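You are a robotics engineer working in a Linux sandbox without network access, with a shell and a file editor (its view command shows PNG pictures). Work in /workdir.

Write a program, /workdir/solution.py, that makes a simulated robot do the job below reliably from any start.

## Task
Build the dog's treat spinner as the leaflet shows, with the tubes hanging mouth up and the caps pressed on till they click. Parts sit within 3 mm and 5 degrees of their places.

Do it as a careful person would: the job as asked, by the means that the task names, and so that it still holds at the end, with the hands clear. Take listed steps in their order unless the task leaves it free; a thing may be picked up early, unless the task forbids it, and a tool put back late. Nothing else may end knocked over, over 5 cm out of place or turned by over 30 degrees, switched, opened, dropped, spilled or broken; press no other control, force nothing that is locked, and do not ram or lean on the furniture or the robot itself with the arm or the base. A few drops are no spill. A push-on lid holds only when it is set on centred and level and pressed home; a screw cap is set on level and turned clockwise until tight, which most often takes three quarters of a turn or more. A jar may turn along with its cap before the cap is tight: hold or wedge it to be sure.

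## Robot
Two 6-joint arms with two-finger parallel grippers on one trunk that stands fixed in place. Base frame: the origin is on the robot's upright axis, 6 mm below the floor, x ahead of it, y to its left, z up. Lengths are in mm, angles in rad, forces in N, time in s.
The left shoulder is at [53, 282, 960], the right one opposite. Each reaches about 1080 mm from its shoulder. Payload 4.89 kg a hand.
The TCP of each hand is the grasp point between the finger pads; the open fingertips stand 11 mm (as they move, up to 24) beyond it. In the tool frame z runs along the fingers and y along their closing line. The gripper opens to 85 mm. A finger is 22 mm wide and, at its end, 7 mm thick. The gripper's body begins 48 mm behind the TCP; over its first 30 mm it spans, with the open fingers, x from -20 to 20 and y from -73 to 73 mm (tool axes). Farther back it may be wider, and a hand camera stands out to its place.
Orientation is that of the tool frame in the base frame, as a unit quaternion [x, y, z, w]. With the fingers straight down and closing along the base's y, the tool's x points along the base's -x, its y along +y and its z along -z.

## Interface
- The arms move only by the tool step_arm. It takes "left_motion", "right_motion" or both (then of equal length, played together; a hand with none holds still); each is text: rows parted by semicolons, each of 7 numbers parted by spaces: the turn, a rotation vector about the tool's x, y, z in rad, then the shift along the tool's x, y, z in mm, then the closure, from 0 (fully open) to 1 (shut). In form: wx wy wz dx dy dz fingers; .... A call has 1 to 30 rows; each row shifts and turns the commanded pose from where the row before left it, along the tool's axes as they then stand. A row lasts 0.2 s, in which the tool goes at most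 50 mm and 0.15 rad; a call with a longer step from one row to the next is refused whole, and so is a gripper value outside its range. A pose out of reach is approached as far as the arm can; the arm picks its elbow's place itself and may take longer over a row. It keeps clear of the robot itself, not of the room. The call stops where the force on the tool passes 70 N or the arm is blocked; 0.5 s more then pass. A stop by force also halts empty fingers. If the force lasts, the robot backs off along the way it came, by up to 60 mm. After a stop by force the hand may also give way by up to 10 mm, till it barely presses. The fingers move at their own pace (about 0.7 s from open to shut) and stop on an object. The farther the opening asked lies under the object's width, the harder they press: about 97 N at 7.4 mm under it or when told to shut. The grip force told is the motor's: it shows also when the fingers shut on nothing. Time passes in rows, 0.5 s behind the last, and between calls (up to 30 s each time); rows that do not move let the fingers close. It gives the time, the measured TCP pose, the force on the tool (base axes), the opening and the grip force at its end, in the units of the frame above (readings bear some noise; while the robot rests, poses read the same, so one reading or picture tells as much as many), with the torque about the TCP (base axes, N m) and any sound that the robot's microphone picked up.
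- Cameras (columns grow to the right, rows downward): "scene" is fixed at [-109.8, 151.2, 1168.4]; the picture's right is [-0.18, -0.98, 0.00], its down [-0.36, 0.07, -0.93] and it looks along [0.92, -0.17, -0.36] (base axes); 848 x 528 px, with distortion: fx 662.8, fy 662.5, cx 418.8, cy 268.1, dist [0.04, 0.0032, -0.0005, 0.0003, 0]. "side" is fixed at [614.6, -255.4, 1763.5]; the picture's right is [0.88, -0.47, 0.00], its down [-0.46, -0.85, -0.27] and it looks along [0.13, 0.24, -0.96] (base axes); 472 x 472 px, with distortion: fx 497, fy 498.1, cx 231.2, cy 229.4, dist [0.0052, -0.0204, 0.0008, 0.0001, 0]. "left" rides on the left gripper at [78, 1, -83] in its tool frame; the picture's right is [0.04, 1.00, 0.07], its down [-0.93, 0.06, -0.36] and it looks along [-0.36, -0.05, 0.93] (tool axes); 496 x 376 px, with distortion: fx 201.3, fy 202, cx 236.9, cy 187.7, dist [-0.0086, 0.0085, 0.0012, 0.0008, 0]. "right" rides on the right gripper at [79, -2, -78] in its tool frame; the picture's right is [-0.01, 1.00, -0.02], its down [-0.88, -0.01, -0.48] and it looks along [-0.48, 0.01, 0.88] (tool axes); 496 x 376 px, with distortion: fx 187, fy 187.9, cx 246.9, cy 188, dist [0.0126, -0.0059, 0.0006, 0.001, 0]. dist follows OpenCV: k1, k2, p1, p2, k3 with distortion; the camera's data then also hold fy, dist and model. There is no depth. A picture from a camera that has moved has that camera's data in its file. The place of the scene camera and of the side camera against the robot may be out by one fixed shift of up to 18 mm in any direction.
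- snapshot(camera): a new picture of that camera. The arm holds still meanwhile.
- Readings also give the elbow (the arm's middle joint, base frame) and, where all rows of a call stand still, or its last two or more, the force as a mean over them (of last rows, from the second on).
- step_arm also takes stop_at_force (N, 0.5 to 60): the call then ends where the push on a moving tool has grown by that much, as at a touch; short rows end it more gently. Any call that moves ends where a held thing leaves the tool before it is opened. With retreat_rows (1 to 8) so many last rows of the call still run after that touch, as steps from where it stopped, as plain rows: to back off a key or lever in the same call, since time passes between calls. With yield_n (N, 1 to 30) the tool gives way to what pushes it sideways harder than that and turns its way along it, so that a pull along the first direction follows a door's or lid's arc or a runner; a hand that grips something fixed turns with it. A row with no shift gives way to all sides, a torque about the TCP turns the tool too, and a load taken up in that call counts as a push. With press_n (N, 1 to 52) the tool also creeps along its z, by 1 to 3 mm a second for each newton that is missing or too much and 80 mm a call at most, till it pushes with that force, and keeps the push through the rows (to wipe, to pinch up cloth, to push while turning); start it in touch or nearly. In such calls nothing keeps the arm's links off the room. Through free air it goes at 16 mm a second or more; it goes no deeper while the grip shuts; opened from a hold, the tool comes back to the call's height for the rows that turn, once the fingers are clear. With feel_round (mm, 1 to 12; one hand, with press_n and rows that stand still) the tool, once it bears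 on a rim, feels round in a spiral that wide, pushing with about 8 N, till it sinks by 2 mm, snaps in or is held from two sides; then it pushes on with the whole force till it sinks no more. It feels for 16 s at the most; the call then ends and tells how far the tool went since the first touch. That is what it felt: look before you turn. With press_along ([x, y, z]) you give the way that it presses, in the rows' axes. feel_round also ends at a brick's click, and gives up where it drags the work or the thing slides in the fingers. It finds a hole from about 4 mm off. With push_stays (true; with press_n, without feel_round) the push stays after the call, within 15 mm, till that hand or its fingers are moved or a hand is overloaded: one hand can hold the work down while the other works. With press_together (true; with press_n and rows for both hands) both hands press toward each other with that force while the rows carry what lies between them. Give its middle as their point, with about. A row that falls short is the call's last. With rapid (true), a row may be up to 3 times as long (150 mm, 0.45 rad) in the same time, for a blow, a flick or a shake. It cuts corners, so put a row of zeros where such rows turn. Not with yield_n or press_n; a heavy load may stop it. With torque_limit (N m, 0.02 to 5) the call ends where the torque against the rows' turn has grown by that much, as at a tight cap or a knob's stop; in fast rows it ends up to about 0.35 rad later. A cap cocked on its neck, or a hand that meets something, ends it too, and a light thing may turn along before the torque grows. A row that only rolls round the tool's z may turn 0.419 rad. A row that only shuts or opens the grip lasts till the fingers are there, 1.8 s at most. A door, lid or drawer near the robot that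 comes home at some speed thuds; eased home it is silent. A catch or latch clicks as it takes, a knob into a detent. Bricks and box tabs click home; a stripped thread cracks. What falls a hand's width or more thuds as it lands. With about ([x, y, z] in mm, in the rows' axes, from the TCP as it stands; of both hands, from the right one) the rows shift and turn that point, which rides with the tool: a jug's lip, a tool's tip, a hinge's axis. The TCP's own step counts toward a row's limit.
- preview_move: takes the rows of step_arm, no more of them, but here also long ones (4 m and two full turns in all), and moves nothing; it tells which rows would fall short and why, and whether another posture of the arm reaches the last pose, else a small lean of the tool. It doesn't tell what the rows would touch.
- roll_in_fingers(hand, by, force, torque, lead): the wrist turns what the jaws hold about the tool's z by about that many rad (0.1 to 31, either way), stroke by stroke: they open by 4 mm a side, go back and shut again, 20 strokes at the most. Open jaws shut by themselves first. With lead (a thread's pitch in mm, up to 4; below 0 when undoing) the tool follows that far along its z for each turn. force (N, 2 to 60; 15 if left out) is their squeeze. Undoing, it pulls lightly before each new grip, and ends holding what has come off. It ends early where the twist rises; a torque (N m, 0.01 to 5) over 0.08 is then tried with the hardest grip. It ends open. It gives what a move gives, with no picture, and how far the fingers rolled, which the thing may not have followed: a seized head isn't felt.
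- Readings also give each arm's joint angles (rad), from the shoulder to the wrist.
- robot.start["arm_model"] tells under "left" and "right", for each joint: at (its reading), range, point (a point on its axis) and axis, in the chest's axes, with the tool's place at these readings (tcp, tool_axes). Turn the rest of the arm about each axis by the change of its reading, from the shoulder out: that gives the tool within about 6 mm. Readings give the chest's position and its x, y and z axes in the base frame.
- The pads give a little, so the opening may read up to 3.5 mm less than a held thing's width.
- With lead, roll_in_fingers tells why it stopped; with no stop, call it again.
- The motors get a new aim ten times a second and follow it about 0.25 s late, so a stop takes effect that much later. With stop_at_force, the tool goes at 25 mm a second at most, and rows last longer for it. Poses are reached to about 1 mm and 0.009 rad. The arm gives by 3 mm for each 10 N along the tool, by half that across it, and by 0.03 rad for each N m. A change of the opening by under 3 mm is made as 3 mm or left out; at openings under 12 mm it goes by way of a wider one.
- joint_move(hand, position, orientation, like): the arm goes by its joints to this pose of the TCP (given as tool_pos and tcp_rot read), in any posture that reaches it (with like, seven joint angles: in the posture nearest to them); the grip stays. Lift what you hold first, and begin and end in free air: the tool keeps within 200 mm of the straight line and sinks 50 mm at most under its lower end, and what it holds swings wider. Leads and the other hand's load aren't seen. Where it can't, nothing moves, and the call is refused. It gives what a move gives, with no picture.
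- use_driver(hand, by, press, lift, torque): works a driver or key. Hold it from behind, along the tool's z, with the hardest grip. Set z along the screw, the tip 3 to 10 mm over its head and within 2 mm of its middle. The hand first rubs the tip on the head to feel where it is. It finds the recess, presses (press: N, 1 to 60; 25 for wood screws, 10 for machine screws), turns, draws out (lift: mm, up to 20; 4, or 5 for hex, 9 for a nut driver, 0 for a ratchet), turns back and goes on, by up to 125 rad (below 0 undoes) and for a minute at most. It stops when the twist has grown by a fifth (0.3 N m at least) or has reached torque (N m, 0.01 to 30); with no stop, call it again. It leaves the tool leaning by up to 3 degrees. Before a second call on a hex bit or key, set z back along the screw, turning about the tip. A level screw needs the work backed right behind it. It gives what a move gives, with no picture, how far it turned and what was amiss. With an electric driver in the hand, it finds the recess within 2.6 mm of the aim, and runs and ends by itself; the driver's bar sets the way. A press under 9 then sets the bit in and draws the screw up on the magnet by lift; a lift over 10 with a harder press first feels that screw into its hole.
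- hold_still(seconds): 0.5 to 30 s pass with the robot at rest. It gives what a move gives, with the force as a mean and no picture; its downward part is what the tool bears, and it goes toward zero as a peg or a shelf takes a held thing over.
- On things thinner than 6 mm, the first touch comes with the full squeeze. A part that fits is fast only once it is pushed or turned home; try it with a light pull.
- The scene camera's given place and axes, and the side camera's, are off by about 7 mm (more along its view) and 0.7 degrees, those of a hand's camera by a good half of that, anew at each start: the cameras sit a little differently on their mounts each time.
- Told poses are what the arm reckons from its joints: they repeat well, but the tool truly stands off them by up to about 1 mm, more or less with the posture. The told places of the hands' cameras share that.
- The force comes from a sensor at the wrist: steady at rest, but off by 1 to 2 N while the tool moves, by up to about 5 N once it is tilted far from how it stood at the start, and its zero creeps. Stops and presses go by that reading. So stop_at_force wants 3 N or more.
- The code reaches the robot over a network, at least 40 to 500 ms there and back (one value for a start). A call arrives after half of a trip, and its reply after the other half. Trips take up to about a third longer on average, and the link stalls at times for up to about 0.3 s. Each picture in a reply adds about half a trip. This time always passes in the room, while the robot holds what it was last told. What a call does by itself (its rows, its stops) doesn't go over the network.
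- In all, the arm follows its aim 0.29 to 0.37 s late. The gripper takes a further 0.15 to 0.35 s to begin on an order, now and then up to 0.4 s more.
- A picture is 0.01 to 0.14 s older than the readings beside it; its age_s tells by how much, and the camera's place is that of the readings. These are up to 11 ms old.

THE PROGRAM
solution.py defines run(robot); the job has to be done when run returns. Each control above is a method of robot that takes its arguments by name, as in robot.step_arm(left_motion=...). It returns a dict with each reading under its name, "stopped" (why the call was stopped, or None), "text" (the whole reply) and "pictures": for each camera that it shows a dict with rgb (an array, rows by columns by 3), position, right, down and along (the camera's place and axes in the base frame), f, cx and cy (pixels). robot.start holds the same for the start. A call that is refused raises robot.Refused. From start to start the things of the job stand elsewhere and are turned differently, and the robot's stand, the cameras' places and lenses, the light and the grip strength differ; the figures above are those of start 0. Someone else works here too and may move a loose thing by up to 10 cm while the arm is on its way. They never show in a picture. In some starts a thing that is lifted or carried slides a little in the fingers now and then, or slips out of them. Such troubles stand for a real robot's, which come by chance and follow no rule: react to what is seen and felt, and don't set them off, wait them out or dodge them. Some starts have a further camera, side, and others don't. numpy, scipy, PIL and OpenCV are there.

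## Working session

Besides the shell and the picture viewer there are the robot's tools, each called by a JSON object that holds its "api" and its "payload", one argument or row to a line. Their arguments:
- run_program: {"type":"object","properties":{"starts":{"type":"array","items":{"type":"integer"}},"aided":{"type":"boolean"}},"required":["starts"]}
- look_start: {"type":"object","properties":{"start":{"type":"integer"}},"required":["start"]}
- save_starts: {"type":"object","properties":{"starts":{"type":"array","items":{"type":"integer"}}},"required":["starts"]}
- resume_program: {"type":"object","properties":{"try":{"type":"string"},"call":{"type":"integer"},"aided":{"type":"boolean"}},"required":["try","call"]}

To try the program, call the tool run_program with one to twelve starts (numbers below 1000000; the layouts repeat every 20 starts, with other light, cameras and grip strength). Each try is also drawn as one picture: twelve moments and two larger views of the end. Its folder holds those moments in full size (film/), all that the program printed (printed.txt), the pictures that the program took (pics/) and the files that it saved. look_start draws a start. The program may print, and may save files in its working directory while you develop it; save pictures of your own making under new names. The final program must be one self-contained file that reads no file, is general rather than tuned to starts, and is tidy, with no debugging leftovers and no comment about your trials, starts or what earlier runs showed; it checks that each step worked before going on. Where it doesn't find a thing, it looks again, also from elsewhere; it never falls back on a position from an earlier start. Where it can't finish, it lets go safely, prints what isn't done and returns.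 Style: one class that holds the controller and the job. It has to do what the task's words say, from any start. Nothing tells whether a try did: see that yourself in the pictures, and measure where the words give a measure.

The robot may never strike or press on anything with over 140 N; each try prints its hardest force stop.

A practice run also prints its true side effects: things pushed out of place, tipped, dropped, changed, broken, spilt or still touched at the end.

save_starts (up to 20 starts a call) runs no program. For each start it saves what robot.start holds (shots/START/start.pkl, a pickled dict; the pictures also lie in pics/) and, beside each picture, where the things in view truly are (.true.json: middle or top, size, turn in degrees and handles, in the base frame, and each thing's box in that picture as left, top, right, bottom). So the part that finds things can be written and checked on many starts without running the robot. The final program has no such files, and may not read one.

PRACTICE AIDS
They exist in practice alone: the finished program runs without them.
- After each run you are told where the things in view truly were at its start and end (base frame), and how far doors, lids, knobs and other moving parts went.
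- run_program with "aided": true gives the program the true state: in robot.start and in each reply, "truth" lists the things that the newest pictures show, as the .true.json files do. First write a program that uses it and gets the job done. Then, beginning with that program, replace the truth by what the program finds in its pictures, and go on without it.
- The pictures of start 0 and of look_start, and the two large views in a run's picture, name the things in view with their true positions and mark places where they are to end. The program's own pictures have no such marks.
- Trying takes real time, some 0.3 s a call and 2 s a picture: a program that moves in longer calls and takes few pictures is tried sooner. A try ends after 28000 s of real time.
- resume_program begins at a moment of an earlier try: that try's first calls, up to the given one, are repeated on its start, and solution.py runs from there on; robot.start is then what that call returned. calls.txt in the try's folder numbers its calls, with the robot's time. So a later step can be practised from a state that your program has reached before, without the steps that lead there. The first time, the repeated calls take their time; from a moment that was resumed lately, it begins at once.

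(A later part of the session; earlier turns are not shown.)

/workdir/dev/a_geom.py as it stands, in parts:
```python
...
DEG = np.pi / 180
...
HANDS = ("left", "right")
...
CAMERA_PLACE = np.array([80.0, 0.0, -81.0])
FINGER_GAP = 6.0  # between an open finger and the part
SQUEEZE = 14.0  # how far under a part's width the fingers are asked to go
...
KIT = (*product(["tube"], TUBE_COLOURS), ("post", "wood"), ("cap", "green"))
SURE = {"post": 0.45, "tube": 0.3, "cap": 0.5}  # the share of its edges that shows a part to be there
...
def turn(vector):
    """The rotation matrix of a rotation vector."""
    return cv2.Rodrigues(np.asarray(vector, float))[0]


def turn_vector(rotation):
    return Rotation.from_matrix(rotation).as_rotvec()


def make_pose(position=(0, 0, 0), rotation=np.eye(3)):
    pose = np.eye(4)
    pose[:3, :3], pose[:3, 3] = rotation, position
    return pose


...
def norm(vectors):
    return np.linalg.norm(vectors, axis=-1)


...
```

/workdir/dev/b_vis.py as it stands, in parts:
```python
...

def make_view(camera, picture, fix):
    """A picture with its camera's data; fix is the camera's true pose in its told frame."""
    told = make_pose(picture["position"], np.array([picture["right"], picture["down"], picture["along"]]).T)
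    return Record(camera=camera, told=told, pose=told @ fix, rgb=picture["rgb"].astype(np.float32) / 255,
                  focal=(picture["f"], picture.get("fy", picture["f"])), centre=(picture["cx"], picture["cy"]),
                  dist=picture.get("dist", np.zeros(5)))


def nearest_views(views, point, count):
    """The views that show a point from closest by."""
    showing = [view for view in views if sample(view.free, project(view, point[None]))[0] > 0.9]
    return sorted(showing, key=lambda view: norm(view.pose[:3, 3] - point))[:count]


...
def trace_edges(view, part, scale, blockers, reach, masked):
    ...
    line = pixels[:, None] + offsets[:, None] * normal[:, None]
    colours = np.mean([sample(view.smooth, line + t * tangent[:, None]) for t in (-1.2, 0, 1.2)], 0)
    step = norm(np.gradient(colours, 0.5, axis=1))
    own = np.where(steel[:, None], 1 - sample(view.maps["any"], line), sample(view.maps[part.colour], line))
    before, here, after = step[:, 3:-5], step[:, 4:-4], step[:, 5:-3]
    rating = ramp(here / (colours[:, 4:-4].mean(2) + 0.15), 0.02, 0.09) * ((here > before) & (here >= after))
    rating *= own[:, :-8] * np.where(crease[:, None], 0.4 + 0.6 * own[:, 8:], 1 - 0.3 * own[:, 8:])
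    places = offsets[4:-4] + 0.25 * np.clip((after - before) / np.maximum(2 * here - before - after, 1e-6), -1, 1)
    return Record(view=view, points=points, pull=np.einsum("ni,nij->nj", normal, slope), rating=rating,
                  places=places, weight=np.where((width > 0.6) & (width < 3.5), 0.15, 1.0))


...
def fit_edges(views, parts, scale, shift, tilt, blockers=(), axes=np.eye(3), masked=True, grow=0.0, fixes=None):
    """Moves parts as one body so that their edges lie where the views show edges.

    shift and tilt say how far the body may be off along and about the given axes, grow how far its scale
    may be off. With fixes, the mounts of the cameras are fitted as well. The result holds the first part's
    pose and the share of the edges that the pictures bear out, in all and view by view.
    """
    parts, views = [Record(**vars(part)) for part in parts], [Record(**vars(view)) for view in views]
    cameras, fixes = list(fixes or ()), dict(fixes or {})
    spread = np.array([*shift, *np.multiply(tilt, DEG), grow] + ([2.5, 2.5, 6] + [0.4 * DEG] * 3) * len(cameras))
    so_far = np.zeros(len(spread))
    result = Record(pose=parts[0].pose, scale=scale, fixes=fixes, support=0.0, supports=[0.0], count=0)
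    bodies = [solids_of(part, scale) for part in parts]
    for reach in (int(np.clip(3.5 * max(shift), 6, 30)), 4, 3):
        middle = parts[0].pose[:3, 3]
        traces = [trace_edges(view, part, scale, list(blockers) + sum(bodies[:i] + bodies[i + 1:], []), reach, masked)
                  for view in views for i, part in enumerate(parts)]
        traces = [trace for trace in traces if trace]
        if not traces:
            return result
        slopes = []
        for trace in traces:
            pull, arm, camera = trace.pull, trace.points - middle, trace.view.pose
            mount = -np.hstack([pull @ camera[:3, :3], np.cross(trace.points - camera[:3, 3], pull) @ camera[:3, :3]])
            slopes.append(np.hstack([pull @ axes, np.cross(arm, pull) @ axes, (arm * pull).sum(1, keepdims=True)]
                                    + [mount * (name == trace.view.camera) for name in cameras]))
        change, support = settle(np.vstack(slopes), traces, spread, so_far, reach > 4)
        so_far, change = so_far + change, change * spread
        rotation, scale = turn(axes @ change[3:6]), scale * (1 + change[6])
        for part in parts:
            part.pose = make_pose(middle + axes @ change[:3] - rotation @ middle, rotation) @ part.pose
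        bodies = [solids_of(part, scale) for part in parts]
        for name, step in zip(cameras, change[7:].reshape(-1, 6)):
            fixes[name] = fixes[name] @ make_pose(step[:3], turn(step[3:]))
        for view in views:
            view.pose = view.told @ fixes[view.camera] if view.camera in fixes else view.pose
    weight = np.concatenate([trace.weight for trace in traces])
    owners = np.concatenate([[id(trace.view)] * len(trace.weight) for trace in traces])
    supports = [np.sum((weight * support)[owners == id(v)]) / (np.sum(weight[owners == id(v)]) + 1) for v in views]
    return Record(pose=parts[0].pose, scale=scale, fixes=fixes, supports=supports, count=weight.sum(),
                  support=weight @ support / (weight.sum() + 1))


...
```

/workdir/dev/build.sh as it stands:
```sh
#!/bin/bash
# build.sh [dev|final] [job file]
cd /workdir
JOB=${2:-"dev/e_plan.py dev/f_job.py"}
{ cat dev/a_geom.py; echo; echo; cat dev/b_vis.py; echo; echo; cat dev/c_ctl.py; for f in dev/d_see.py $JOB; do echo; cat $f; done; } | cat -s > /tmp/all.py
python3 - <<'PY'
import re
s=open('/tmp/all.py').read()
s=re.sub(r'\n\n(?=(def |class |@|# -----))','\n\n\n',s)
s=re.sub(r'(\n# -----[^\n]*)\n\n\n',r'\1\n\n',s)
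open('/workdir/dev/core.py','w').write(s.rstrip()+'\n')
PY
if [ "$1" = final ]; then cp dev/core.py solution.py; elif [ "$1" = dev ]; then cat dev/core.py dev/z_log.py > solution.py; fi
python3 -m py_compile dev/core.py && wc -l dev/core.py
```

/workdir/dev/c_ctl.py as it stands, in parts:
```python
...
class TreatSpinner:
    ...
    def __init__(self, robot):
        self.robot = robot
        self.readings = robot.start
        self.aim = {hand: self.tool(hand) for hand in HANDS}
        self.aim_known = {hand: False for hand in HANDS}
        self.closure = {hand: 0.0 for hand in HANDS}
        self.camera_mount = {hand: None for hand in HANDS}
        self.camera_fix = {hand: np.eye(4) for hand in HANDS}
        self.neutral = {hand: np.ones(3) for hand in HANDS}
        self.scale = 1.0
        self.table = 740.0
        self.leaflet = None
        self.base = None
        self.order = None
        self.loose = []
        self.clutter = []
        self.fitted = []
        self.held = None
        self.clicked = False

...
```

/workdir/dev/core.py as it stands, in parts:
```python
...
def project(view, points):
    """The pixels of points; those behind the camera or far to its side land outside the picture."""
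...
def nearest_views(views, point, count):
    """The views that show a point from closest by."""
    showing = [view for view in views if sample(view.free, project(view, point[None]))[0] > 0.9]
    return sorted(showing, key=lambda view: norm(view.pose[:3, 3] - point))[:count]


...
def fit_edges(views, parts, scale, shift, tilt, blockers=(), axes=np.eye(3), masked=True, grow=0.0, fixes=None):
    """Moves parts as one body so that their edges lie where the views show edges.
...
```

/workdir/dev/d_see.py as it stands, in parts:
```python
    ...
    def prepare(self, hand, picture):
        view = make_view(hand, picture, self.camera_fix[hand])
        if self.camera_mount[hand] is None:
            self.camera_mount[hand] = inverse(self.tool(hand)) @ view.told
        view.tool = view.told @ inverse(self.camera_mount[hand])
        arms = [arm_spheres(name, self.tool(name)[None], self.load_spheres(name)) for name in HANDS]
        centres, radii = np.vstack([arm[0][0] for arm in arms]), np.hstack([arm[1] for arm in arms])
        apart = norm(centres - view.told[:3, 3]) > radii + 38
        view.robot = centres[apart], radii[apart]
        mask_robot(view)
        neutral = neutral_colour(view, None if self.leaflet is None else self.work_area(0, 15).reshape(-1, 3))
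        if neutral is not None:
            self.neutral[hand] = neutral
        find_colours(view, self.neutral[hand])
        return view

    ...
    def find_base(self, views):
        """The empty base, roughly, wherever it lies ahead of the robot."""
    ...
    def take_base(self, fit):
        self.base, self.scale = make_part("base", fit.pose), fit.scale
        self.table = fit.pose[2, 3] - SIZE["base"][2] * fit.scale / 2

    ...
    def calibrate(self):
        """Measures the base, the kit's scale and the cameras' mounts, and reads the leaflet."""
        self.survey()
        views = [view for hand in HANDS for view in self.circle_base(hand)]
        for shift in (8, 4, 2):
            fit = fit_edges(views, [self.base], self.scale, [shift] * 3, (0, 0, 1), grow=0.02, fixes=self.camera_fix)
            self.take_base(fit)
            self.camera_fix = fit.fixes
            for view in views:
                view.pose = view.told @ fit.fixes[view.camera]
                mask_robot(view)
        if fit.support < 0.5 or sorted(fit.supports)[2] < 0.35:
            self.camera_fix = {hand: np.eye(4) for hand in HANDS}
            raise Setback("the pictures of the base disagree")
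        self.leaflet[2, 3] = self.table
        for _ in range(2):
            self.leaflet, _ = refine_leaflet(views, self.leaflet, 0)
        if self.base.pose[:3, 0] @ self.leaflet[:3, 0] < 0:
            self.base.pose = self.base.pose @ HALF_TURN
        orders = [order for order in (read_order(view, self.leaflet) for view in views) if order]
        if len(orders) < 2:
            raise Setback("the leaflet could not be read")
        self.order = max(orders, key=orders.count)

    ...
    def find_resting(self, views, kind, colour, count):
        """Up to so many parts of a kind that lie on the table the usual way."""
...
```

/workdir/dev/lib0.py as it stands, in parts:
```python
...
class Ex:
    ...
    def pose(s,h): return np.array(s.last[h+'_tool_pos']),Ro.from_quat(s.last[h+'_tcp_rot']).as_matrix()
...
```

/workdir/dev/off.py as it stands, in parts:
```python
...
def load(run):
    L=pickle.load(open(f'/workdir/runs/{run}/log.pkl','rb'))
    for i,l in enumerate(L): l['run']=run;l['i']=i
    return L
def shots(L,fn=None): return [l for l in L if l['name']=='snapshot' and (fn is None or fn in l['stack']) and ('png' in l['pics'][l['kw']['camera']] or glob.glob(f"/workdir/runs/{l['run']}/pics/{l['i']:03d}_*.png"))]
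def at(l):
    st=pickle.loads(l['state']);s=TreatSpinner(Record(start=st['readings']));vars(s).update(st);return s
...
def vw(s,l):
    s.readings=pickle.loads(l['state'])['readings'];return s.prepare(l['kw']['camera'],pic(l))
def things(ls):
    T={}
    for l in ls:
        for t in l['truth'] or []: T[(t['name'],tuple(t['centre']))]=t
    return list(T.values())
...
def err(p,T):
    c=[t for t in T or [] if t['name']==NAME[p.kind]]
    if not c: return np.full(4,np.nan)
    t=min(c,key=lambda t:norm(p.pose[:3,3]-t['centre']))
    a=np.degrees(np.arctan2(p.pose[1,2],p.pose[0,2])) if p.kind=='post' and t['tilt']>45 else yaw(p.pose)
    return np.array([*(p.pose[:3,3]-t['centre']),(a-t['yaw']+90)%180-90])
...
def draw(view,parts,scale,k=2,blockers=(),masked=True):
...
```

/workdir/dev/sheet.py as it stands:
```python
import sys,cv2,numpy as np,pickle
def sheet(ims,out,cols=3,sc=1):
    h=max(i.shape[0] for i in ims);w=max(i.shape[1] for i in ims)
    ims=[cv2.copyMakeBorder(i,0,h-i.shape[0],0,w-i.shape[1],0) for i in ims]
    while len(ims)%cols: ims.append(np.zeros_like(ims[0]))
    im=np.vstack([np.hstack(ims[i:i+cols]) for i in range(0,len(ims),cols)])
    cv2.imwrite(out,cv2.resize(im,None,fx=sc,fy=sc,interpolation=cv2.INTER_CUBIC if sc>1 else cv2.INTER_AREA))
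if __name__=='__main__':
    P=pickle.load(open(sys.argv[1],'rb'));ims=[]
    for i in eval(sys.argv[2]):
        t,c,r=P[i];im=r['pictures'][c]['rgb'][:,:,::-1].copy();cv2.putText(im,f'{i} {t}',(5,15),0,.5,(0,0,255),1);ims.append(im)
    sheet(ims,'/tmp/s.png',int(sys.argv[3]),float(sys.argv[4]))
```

View /tmp/s.png

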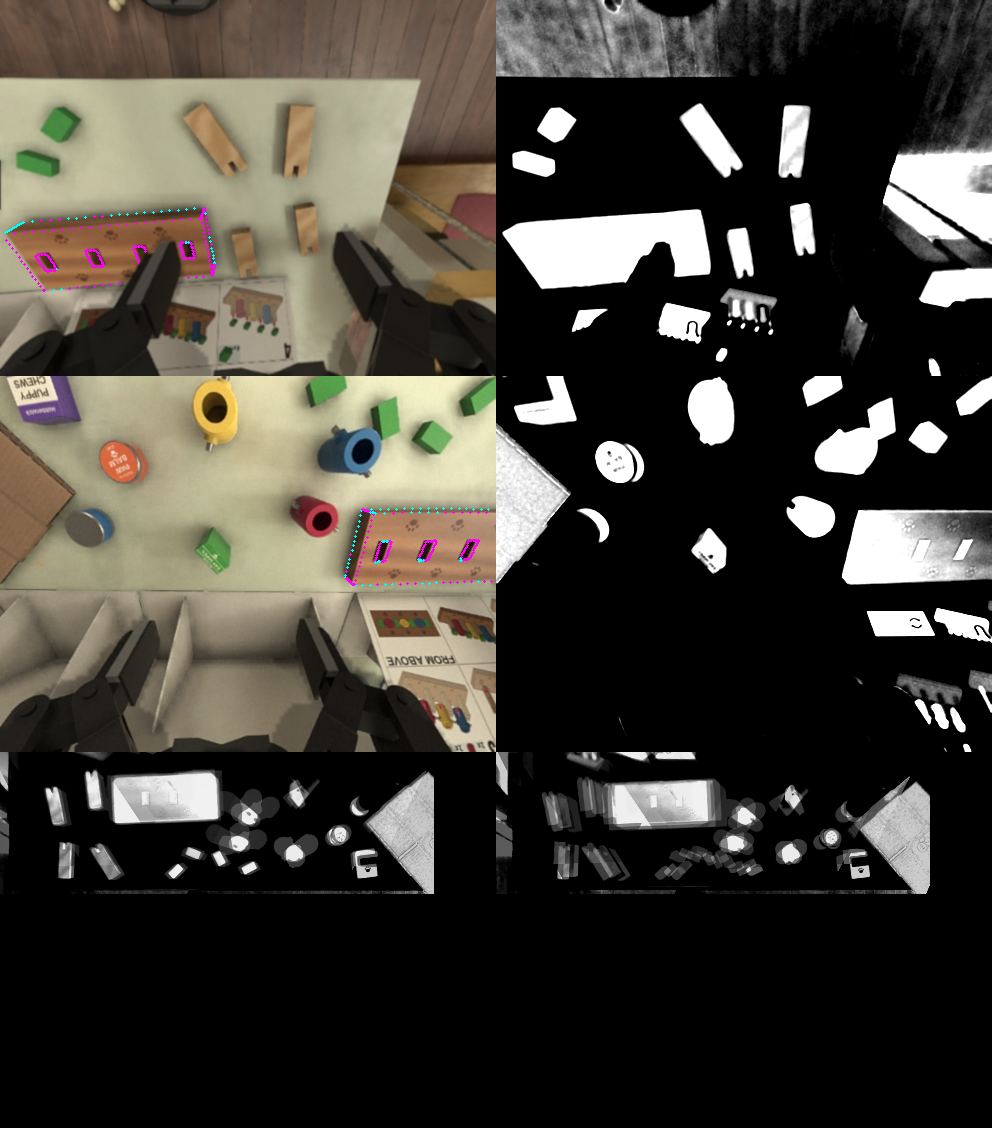

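```bash
cd /workdir/dev && cat > t10.py <<'EOF'
from off import *
L=load(sys.argv[1]);S=shots(L,'scan')[:6];s=at(S[0]);V=[vw(s,l) for l in S];T=things(S)
print(*[np.r_[x[:3,3],turn_vector(x[:3,:3])/DEG] for x in s.camera_fix.values()])
for l in shots(L,'circle_base')[:12]+S:
    v=vw(s,l);g=fit_edges([v],[s.base],s.scale,(2,2,2),(0,0,1));print(v.camera,g.pose[:3,3]-s.base.pose[:3,3],round(g.support,2),round(fit_edges([v],[s.base],s.scale,(0,0,0),(0,0,0)).support,2),round(g.count),round(norm(v.pose[:3,3]-s.base.pose[:3,3])))
core.SURE.update(post=0,tube=0,cap=0);P=[]
for k,c in KIT:
    for p in s.find_resting(V,k,c,1 if k=='tube' else 5): P.append(p);print(c,err(p,T),np.array(fit_edges(nearest_views(V,p.pose[:3,3],4),[p],s.scale,(0,0,0),(0,0,0)).supports))
sheet([draw(V[1],[s.base]+P,s.scale,4)[350:1200,:1400],draw(V[4],[s.base]+P,s.scale,4)[:850,-1400:]],'/tmp/s.png',1,.8)
EOF
python3 t10.py 008_start6
```

```text
[-1.69  0.12  6.33  0.15  0.4   0.18] [ 3.65 -2.78  5.61  0.22  0.01  0.18]
left [-0.03 -0.03  0.25] 0.74 0.74 262 295
left [-0.14 -0.14 -0.58] 0.81 0.79 230 297
left [-0.07 -0.49  0.15] 0.8 0.73 218 251
left [ 0.1  -1.28 -1.06] 0.87 0.79 166 235
left [-0.01 -0.33  0.28] 0.83 0.79 157 250
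left [-0.59 -0.08 -0.02] 0.76 0.67 163 251
right [0.41 0.15 0.06] 0.77 0.74 262 296
right [-0.4  -0.31 -0.12] 0.58 0.53 253 302
right [-0.01  0.45  0.32] 0.82 0.75 218 253
right [ 0.26  0.2  -0.44] 0.4 0.38 175 240
right [ 0.57  0.27 -0.04] 0.78 0.69 189 253
right [ 0.03  0.42 -0.13] 0.82 0.77 183 253
left [-0.01  2.96 -3.52] 0.67 0.21 138 482
left [-0.86  2.15 -2.4 ] 0.73 0.18 264 464
left [-1.38  0.63  0.23] 0.77 0.6 255 363
right [-1.64 -2.55 -3.67] 0.66 0.25 186 650
right [-0.19 -3.38 -1.72] 0.54 0.25 206 490
right [-2.74 -2.71 -0.17] 0.71 0.28 234 462
red [-0.82 -0.1   0.1   1.59] [0.55 0.58 0.17 0.41]
yellow [ 0.71  0.7   0.1  -0.82] [0.55 0.38 0.54]
blue [ 0.32 -0.66  0.1   2.92] [0.53 0.51 0.2  0.32]
wood [-2.03 -0.16  0.78  0.99] [0.44 0.6  0.59 0.14]
wood [-2.25  1.    0.78  1.52] [0.33 0.61 0.57 0.17]
wood [-0.79 -0.84  0.78  0.68] [0.21 0.34 0.35]
wood [0.05 0.67 0.78 1.88] [0.51 0.32 0.36 0.07]
wood [  71.12 -833.85    0.78    9.92] [0.23 0.22]
green [ 1.25 -3.02  0.78  1.86] [0.16 0.46 0.76 0.1 ]
green [-0.78 -1.37  0.78 -1.93] [0.46 0.69 0.05 0.45]
green [ 0.63 -3.59  0.78 -1.44] [0.35 0.13 0.58 0.34]
green [ 1.57 -1.84  0.78  1.37] [0.48 0.69 0.12 0.32]
green [ 214.85 -145.9     0.78  -78.64] [0.27 0.32 0.14]
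```

View /tmp/s.png

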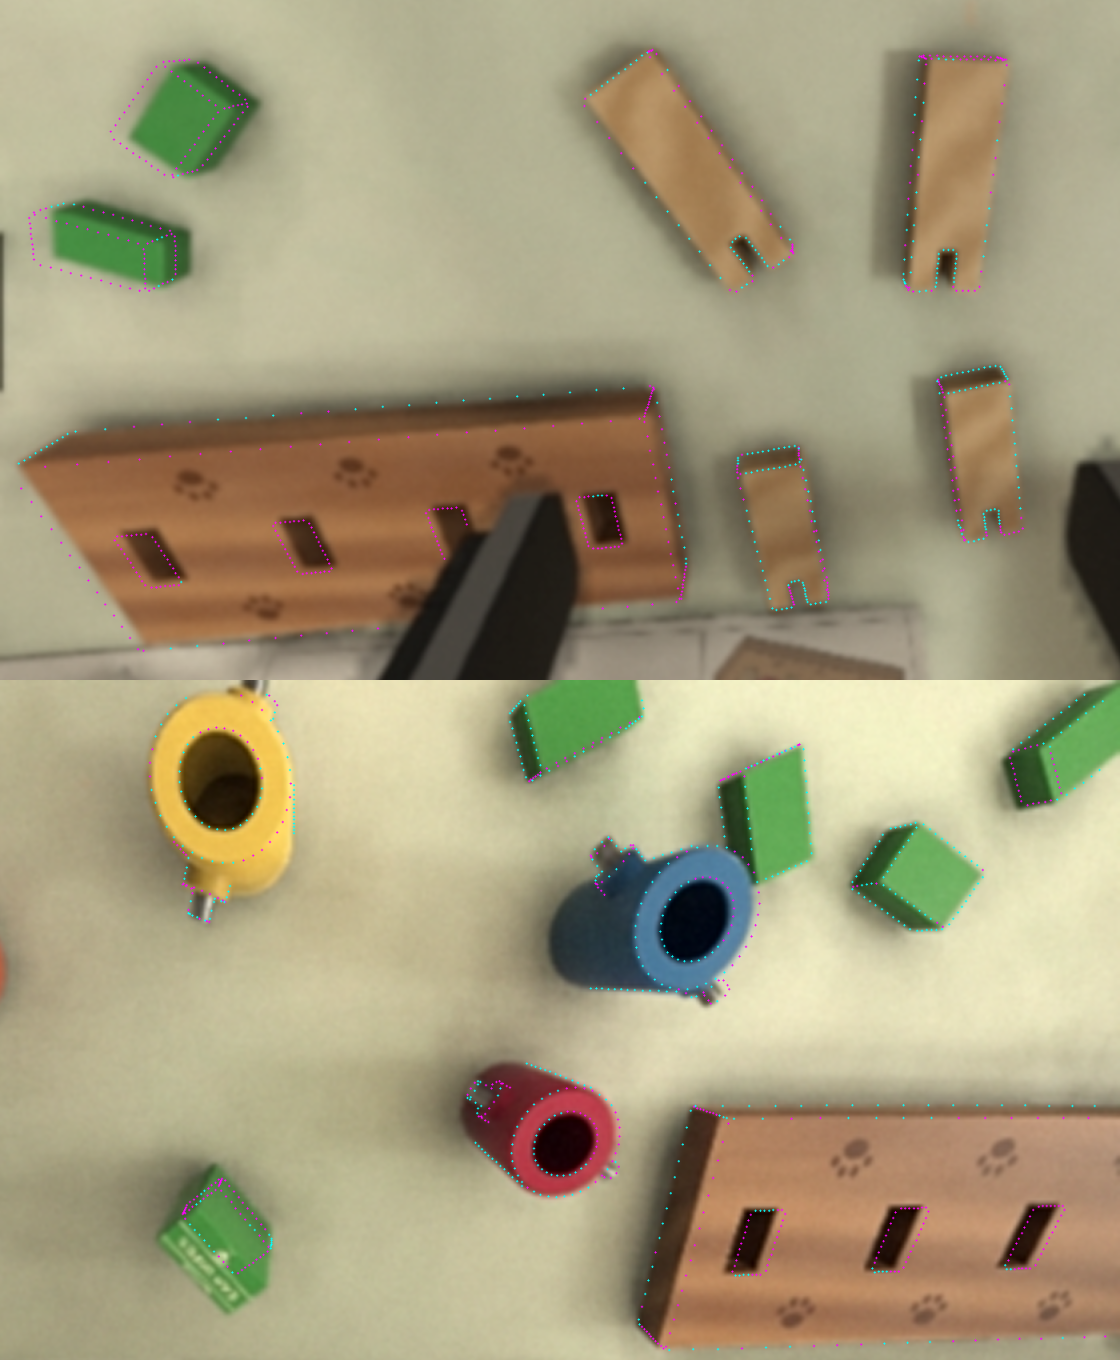

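```bash
cd /workdir/dev && python3 - <<'EOF'
s=open('b_vis.py').read()
a=s.index("def make_view(");b=s.index("def nearest_views(")
s=s[:a]+'''def make_view(camera, picture):
    told = make_pose(picture["position"], np.array([picture["right"], picture["down"], picture["along"]]).T)
    return Record(camera=camera, picture=picture, told=told, rgb=picture["rgb"].astype(np.float32) / 255)


def correct_view(view, fix):
    """Sets a view's camera to the told one, corrected in its place, axes, focal length, centre and distortion."""
    picture = view.picture
    view.pose = view.told @ make_pose(fix[:3], turn(fix[3:6]))
    view.focal = np.array([picture["f"], picture.get("fy", picture["f"])]) * (1 + fix[6])
    view.centre = (picture["cx"], picture["cy"]) + fix[7:9]
    view.dist = picture.get("dist", np.zeros(5)) + np.eye(5)[0] * fix[9]


'''+s[b:]
s=s.replace("""    return Record(view=view, points=points, pull=""","""    outward = (normal * (pixels - view.centre)).sum(1)
    lens = np.column_stack([outward, normal, outward * norm((pixels - view.centre) / view.focal) ** 2])
    return Record(view=view, points=points, lens=lens, pull=""")
s=s.replace("""    spread = np.array([*shift, *np.multiply(tilt, DEG), grow] + ([2.5, 2.5, 6] + [0.4 * DEG] * 3) * len(cameras))
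    so_far = np.zeros(len(spread))
""","""    spread = np.array([*shift, *np.multiply(tilt, DEG), grow, *np.tile(CAMERA_DOUBT, len(cameras))])
    so_far = np.concatenate([np.zeros(7), *(fixes[name] / CAMERA_DOUBT for name in cameras)])
""")
s=s.replace("""            mount = -np.hstack([pull @ camera[:3, :3], np.cross(trace.points - camera[:3, 3], pull) @ camera[:3, :3]])
""","""            mount = np.hstack([-pull @ camera[:3, :3], np.cross(pull, trace.points - camera[:3, 3]) @ camera[:3, :3],
                               trace.lens])
""")
s=s.replace("""change[7:].reshape(-1, 6)):
            fixes[name] = fixes[name] @ make_pose(step[:3], turn(step[3:]))
        for view in views:
            view.pose = view.told @ fixes[view.camera] if view.camera in fixes else view.pose
""","""change[7:].reshape(-1, len(CAMERA_DOUBT))):
            fixes[name] = fixes[name] + step
        for view in views if fixes else ():
            correct_view(view, fixes[view.camera])
""")
open('b_vis.py','w').write(s)
s=open('a_geom.py').read()
s=s.replace("FINGER_GAP =","CAMERA_DOUBT = np.array([2.5, 2.5, 5, 0.4 * DEG, 0.4 * DEG, 0.4 * DEG, 0.008, 1, 1, 0.003])  # see correct_view\nFINGER_GAP =",1)
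open('a_geom.py','w').write(s)
for f in ('c_ctl.py','d_see.py'):
    s=open(f).read()
    s=s.replace("self.camera_fix = {hand: np.eye(4) for hand in HANDS}","self.camera_fix = {hand: 0 * CAMERA_DOUBT for hand in HANDS}")
    s=s.replace("view = make_view(hand, picture, self.camera_fix[hand])","view = make_view(hand, picture)\n        correct_view(view, self.camera_fix[hand])")
    s=s.replace("view.pose = view.told @ fit.fixes[view.camera]","correct_view(view, fit.fixes[view.camera])")
    open(f,'w').write(s)
EOF
./build.sh none
cat > t5.py <<'EOF'
from off import *
def calib(r,extra=True,show=True):
    L=load(r);S=shots(L,'circle_base')[:12]+(shots(L,'look_over_table')[:6] if extra else []);s=at(S[0]);s.fitted=[];s.camera_fix={h:0*CAMERA_DOUBT for h in HANDS}
    s.table=740;s.take_base(s.find_base([vw(s,l) for l in shots(L,'survey')[-2:]]))
    for sh in (8,4,2):
        V=[vw(s,l) for l in S]
        f=fit_edges(V,[s.base],s.scale,[sh]*3,(0,0,1),grow=.02,fixes=s.camera_fix);s.take_base(f);s.camera_fix=f.fixes
    T=things(S);b=[t for t in T if t['name']=='spinner base'][0]
    print(r,err(s.base,T),'len',round(f.scale*310,1),b['size'][0],round(f.support,2),round(min(f.supports),2),'top',round(s.table+33*s.scale,1),b['foot_top_z'],round(s.table,1))
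    if show:
        for x in f.fixes.values(): print('     ',x[:3],x[3:6]/DEG,x[6:7]*100,x[7:9],x[9:]*100)
    s.leaflet[2,3]=s.table;pickle.dump(s,open(f'/tmp/{r}.pkl','wb'))
if __name__=='__main__':
  for r in sorted(glob.glob('/workdir/runs/00[78]*')): calib(r.split('/')[-1])
EOF
python3 t5.py
```

```text
1312 dev/core.py
007_start1 [ 0.39  0.47 -0.08 -0.27] len 302.2 302.0 0.8 0.0 top 772.0 [740.0, 772.0] 739.8
      [ 0.88  0.75 -3.93] [-0.15 -0.08 -0.06] [-0.11] [-0.69 -0.29] [-0.08]
      [-1.23  1.33 -3.43] [-0.09  0.05 -0.2 ] [-0.26] [-0.67 -0.98] [0.02]
007_start10 [-1.12  0.07 -0.57  0.3 ] len 297.4 298.0 0.75 0.56 top 779.3 [748.0, 780.0] 747.6
      [ 0.46  1.76 -1.78] [ 0.21 -0.05 -0.  ] [-0.46] [ 0.28 -1.07] [-0.08]
      [2.08 3.42 1.98] [ 0.25  0.17 -0.52] [0.04] [ 0.09 -0.42] [-0.2]
007_start12 [-0.04  0.13 -0.97  0.04] len 298.3 299.0 0.75 0.51 top 768.9 [738.0, 770.0] 737.2
      [  2.1    0.96 -11.51] [-0.45 -0.21 -0.12] [0.33] [-0.7  -0.09] [0.05]
      [ 0.2   2.04 -1.54] [-0.03  0.17 -0.55] [-0.01] [ 0.21 -1.33] [0.08]
007_start14 [-0.09  0.15  0.03 -0.46] len 327.0 327.0 0.77 0.65 top 771.4 [737.0, 772.0] 736.6
      [-2.62 -0.41 13.61] [-0.02  0.17 -0.36] [-0.12] [-0.25 -0.46] [-0.25]
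      [-0.51  2.41  0.62] [-0.13 -0.09 -0.3 ] [-0.03] [-0.34 -1.62] [-0.01]
007_start3 [ 0.72  0.3  -0.16  0.3 ] len 304.8 305.0 0.75 0.57 top 768.1 [736.0, 768.0] 735.6
      [0.56 0.15 2.54] [ 0.54 -0.27  0.28] [-0.3] [-0.18 -1.24] [-0.25]
      [-0.22  0.45  0.66] [ 0.59 -0.1  -0.03] [-0.16] [-0.52 -0.83] [0.04]
007_start7 [-0.36  1.18 -0.1  -0.24] len 307.4 308.0 0.71 0.52 top 775.3 [743.0, 775.0] 742.5
      [-1.39  2.54  2.27] [0.17 0.4  0.24] [-0.97] [-0.32 -1.15] [-0.04]
      [-1.73  1.16 -1.65] [ 0.28 -0.43 -0.27] [0.23] [-0.59 -0.02] [-0.08]
008_start6 [0.17 0.7  0.2  0.54] len 307.5 308.0 0.69 0.37 top 763.6 [730.0, 763.0] 730.8
      [-0.72  0.93  4.97] [0.31 0.29 0.13] [-0.63] [ 0.27 -0.79] [-0.43]
      [ 3.64 -2.65  4.72] [ 0.4  -0.11  0.24] [-0.82] [-0.57 -1.37] [-0.24]
```

```bash
cd /workdir/dev && cat > t10.py <<'EOF'
from t5 import *
r=sys.argv[1];L=load(r)
for extra in (False,True):
    calib(r,extra);s=pickle.load(open(f'/tmp/{r}.pkl','rb'));S=shots(L,'scan')[:12]
    for l in S[:6] if not extra else S:
        v=vw(s,l);g=fit_edges([v],[s.base],s.scale,(2,2,2),(0,0,1));print(v.camera,g.pose[:3,3]-s.base.pose[:3,3],round(g.support,2),round(fit_edges([v],[s.base],s.scale,(0,0,0),(0,0,0)).support,2))
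V=[vw(s,l) for l in S[:6]];T=things(S)
core.SURE.update(post=0,tube=0,cap=0);P=[]
for k,c in KIT:
    for p in s.find_resting(V,k,c,1 if k=='tube' else 5): P.append(p);print(c,err(p,T),np.array(fit_edges(nearest_views(V,p.pose[:3,3],4),[p],s.scale,(0,0,0),(0,0,0)).supports))
EOF
python3 t10.py 008_start6
```

```text
008_start6 [0.19 0.73 0.21 0.59] len 304.7 308.0 0.7 0.38 top 763.4 [730.0, 763.0] 731.0
      [-1.28  0.32  5.65] [0.4  0.43 0.18] [-0.08] [ 0.46 -1.09] [0.16]
      [ 3.48 -2.89  5.86] [ 0.3  -0.08  0.18] [-0.37] [-0.56 -0.64] [-0.24]
left [ 0.8   1.24 -4.56] 0.66 0.31
left [ 1.1   0.73 -4.19] 0.72 0.24
left [-0.61  0.46 -0.23] 0.77 0.7
right [-1.86 -1.85 -2.06] 0.65 0.24
right [-0.23 -2.43 -1.02] 0.53 0.32
right [-1.92 -1.75  0.03] 0.71 0.47
008_start6 [0.17 0.7  0.2  0.54] len 307.5 308.0 0.69 0.37 top 763.6 [730.0, 763.0] 730.8
      [-0.72  0.93  4.97] [0.31 0.29 0.13] [-0.63] [ 0.27 -0.79] [-0.43]
      [ 3.64 -2.65  4.72] [ 0.4  -0.11  0.24] [-0.82] [-0.57 -1.37] [-0.24]
left [-0.21 -0.64 -1.15] 0.66 0.6
left [ 0.52 -0.52 -0.44] 0.71 0.7
left [ 0.3   0.18 -0.05] 0.76 0.75
right [-0.59  0.86 -0.6 ] 0.65 0.61
right [ 0.54  0.35 -0.57] 0.53 0.53
right [ 0.13 -0.24  0.34] 0.71 0.71
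left [ 0.72 -1.05 -0.52] 0.65 0.57
left [ 0.52 -0.33  0.02] 0.71 0.68
left [ 0.5  -0.24 -0.11] 0.76 0.73
right [-0.39  0.82 -0.55] 0.65 0.61
right [ 0.09  1.04 -1.27] 0.55 0.53
right [ 0.4  -0.23 -0.11] 0.71 0.7
red [-0.43  0.47  0.5   0.65] [0.62 0.63 0.43 0.65]
yellow [-0.01  0.3   0.5   0.44] [0.55 0.63 0.6 ]
blue [0.07 0.07 0.5  0.63] [0.62 0.6  0.46 0.61]
wood [-0.05  1.2   0.76 -0.17] [0.6  0.66 0.68 0.63]
wood [-0.93  1.01  0.76  0.39] [0.56 0.45 0.68 0.36]
wood [-0.61  2.03  0.76  1.01] [0.23 0.47 0.48 0.61]
wood [-1.69  1.32  0.76 -1.85] [0.42 0.28 0.3 ]
wood [  72.18 -835.93    0.76    9.71] [0.25 0.25]
green [0.05 0.15 0.76 0.87] [0.73 0.8  0.85 0.78]
green [-0.67  0.17  0.76 -0.67] [0.84 0.81 0.79 0.63]
green [0.18 0.02 0.76 0.2 ] [0.69 0.77 0.77 0.75]
green [-0.45 -0.38  0.76  0.69] [0.81 0.74 0.67 0.71]
green [ 211.41 -146.45    0.76  -78.06] [0.24 0.3  0.51]
```

```bash
cd /workdir/dev && cat > t10.py <<'EOF'
from off import *
r=sys.argv[1];L=load(r);s=pickle.load(open(f'/tmp/{r}.pkl','rb'));S=shots(L,'scan')[:6]
V=[vw(s,l) for l in S[:6]];T=things(S)
core.SURE.update(post=0);P=s.find_resting(V,'post','wood',4);ims=[]
for i,v in enumerate(V[:3]):
    for p in P:
        c=project(v,p.pose[:3,3][None])[0]*4;ims.append(cv2.getRectSubPix(draw(v,[p],s.scale,4),(300,360),tuple(map(float,c))))
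sheet(ims,'/tmp/s.png',4,1)
EOF
python3 t10.py 008_start6
```

```text
(no output)
```

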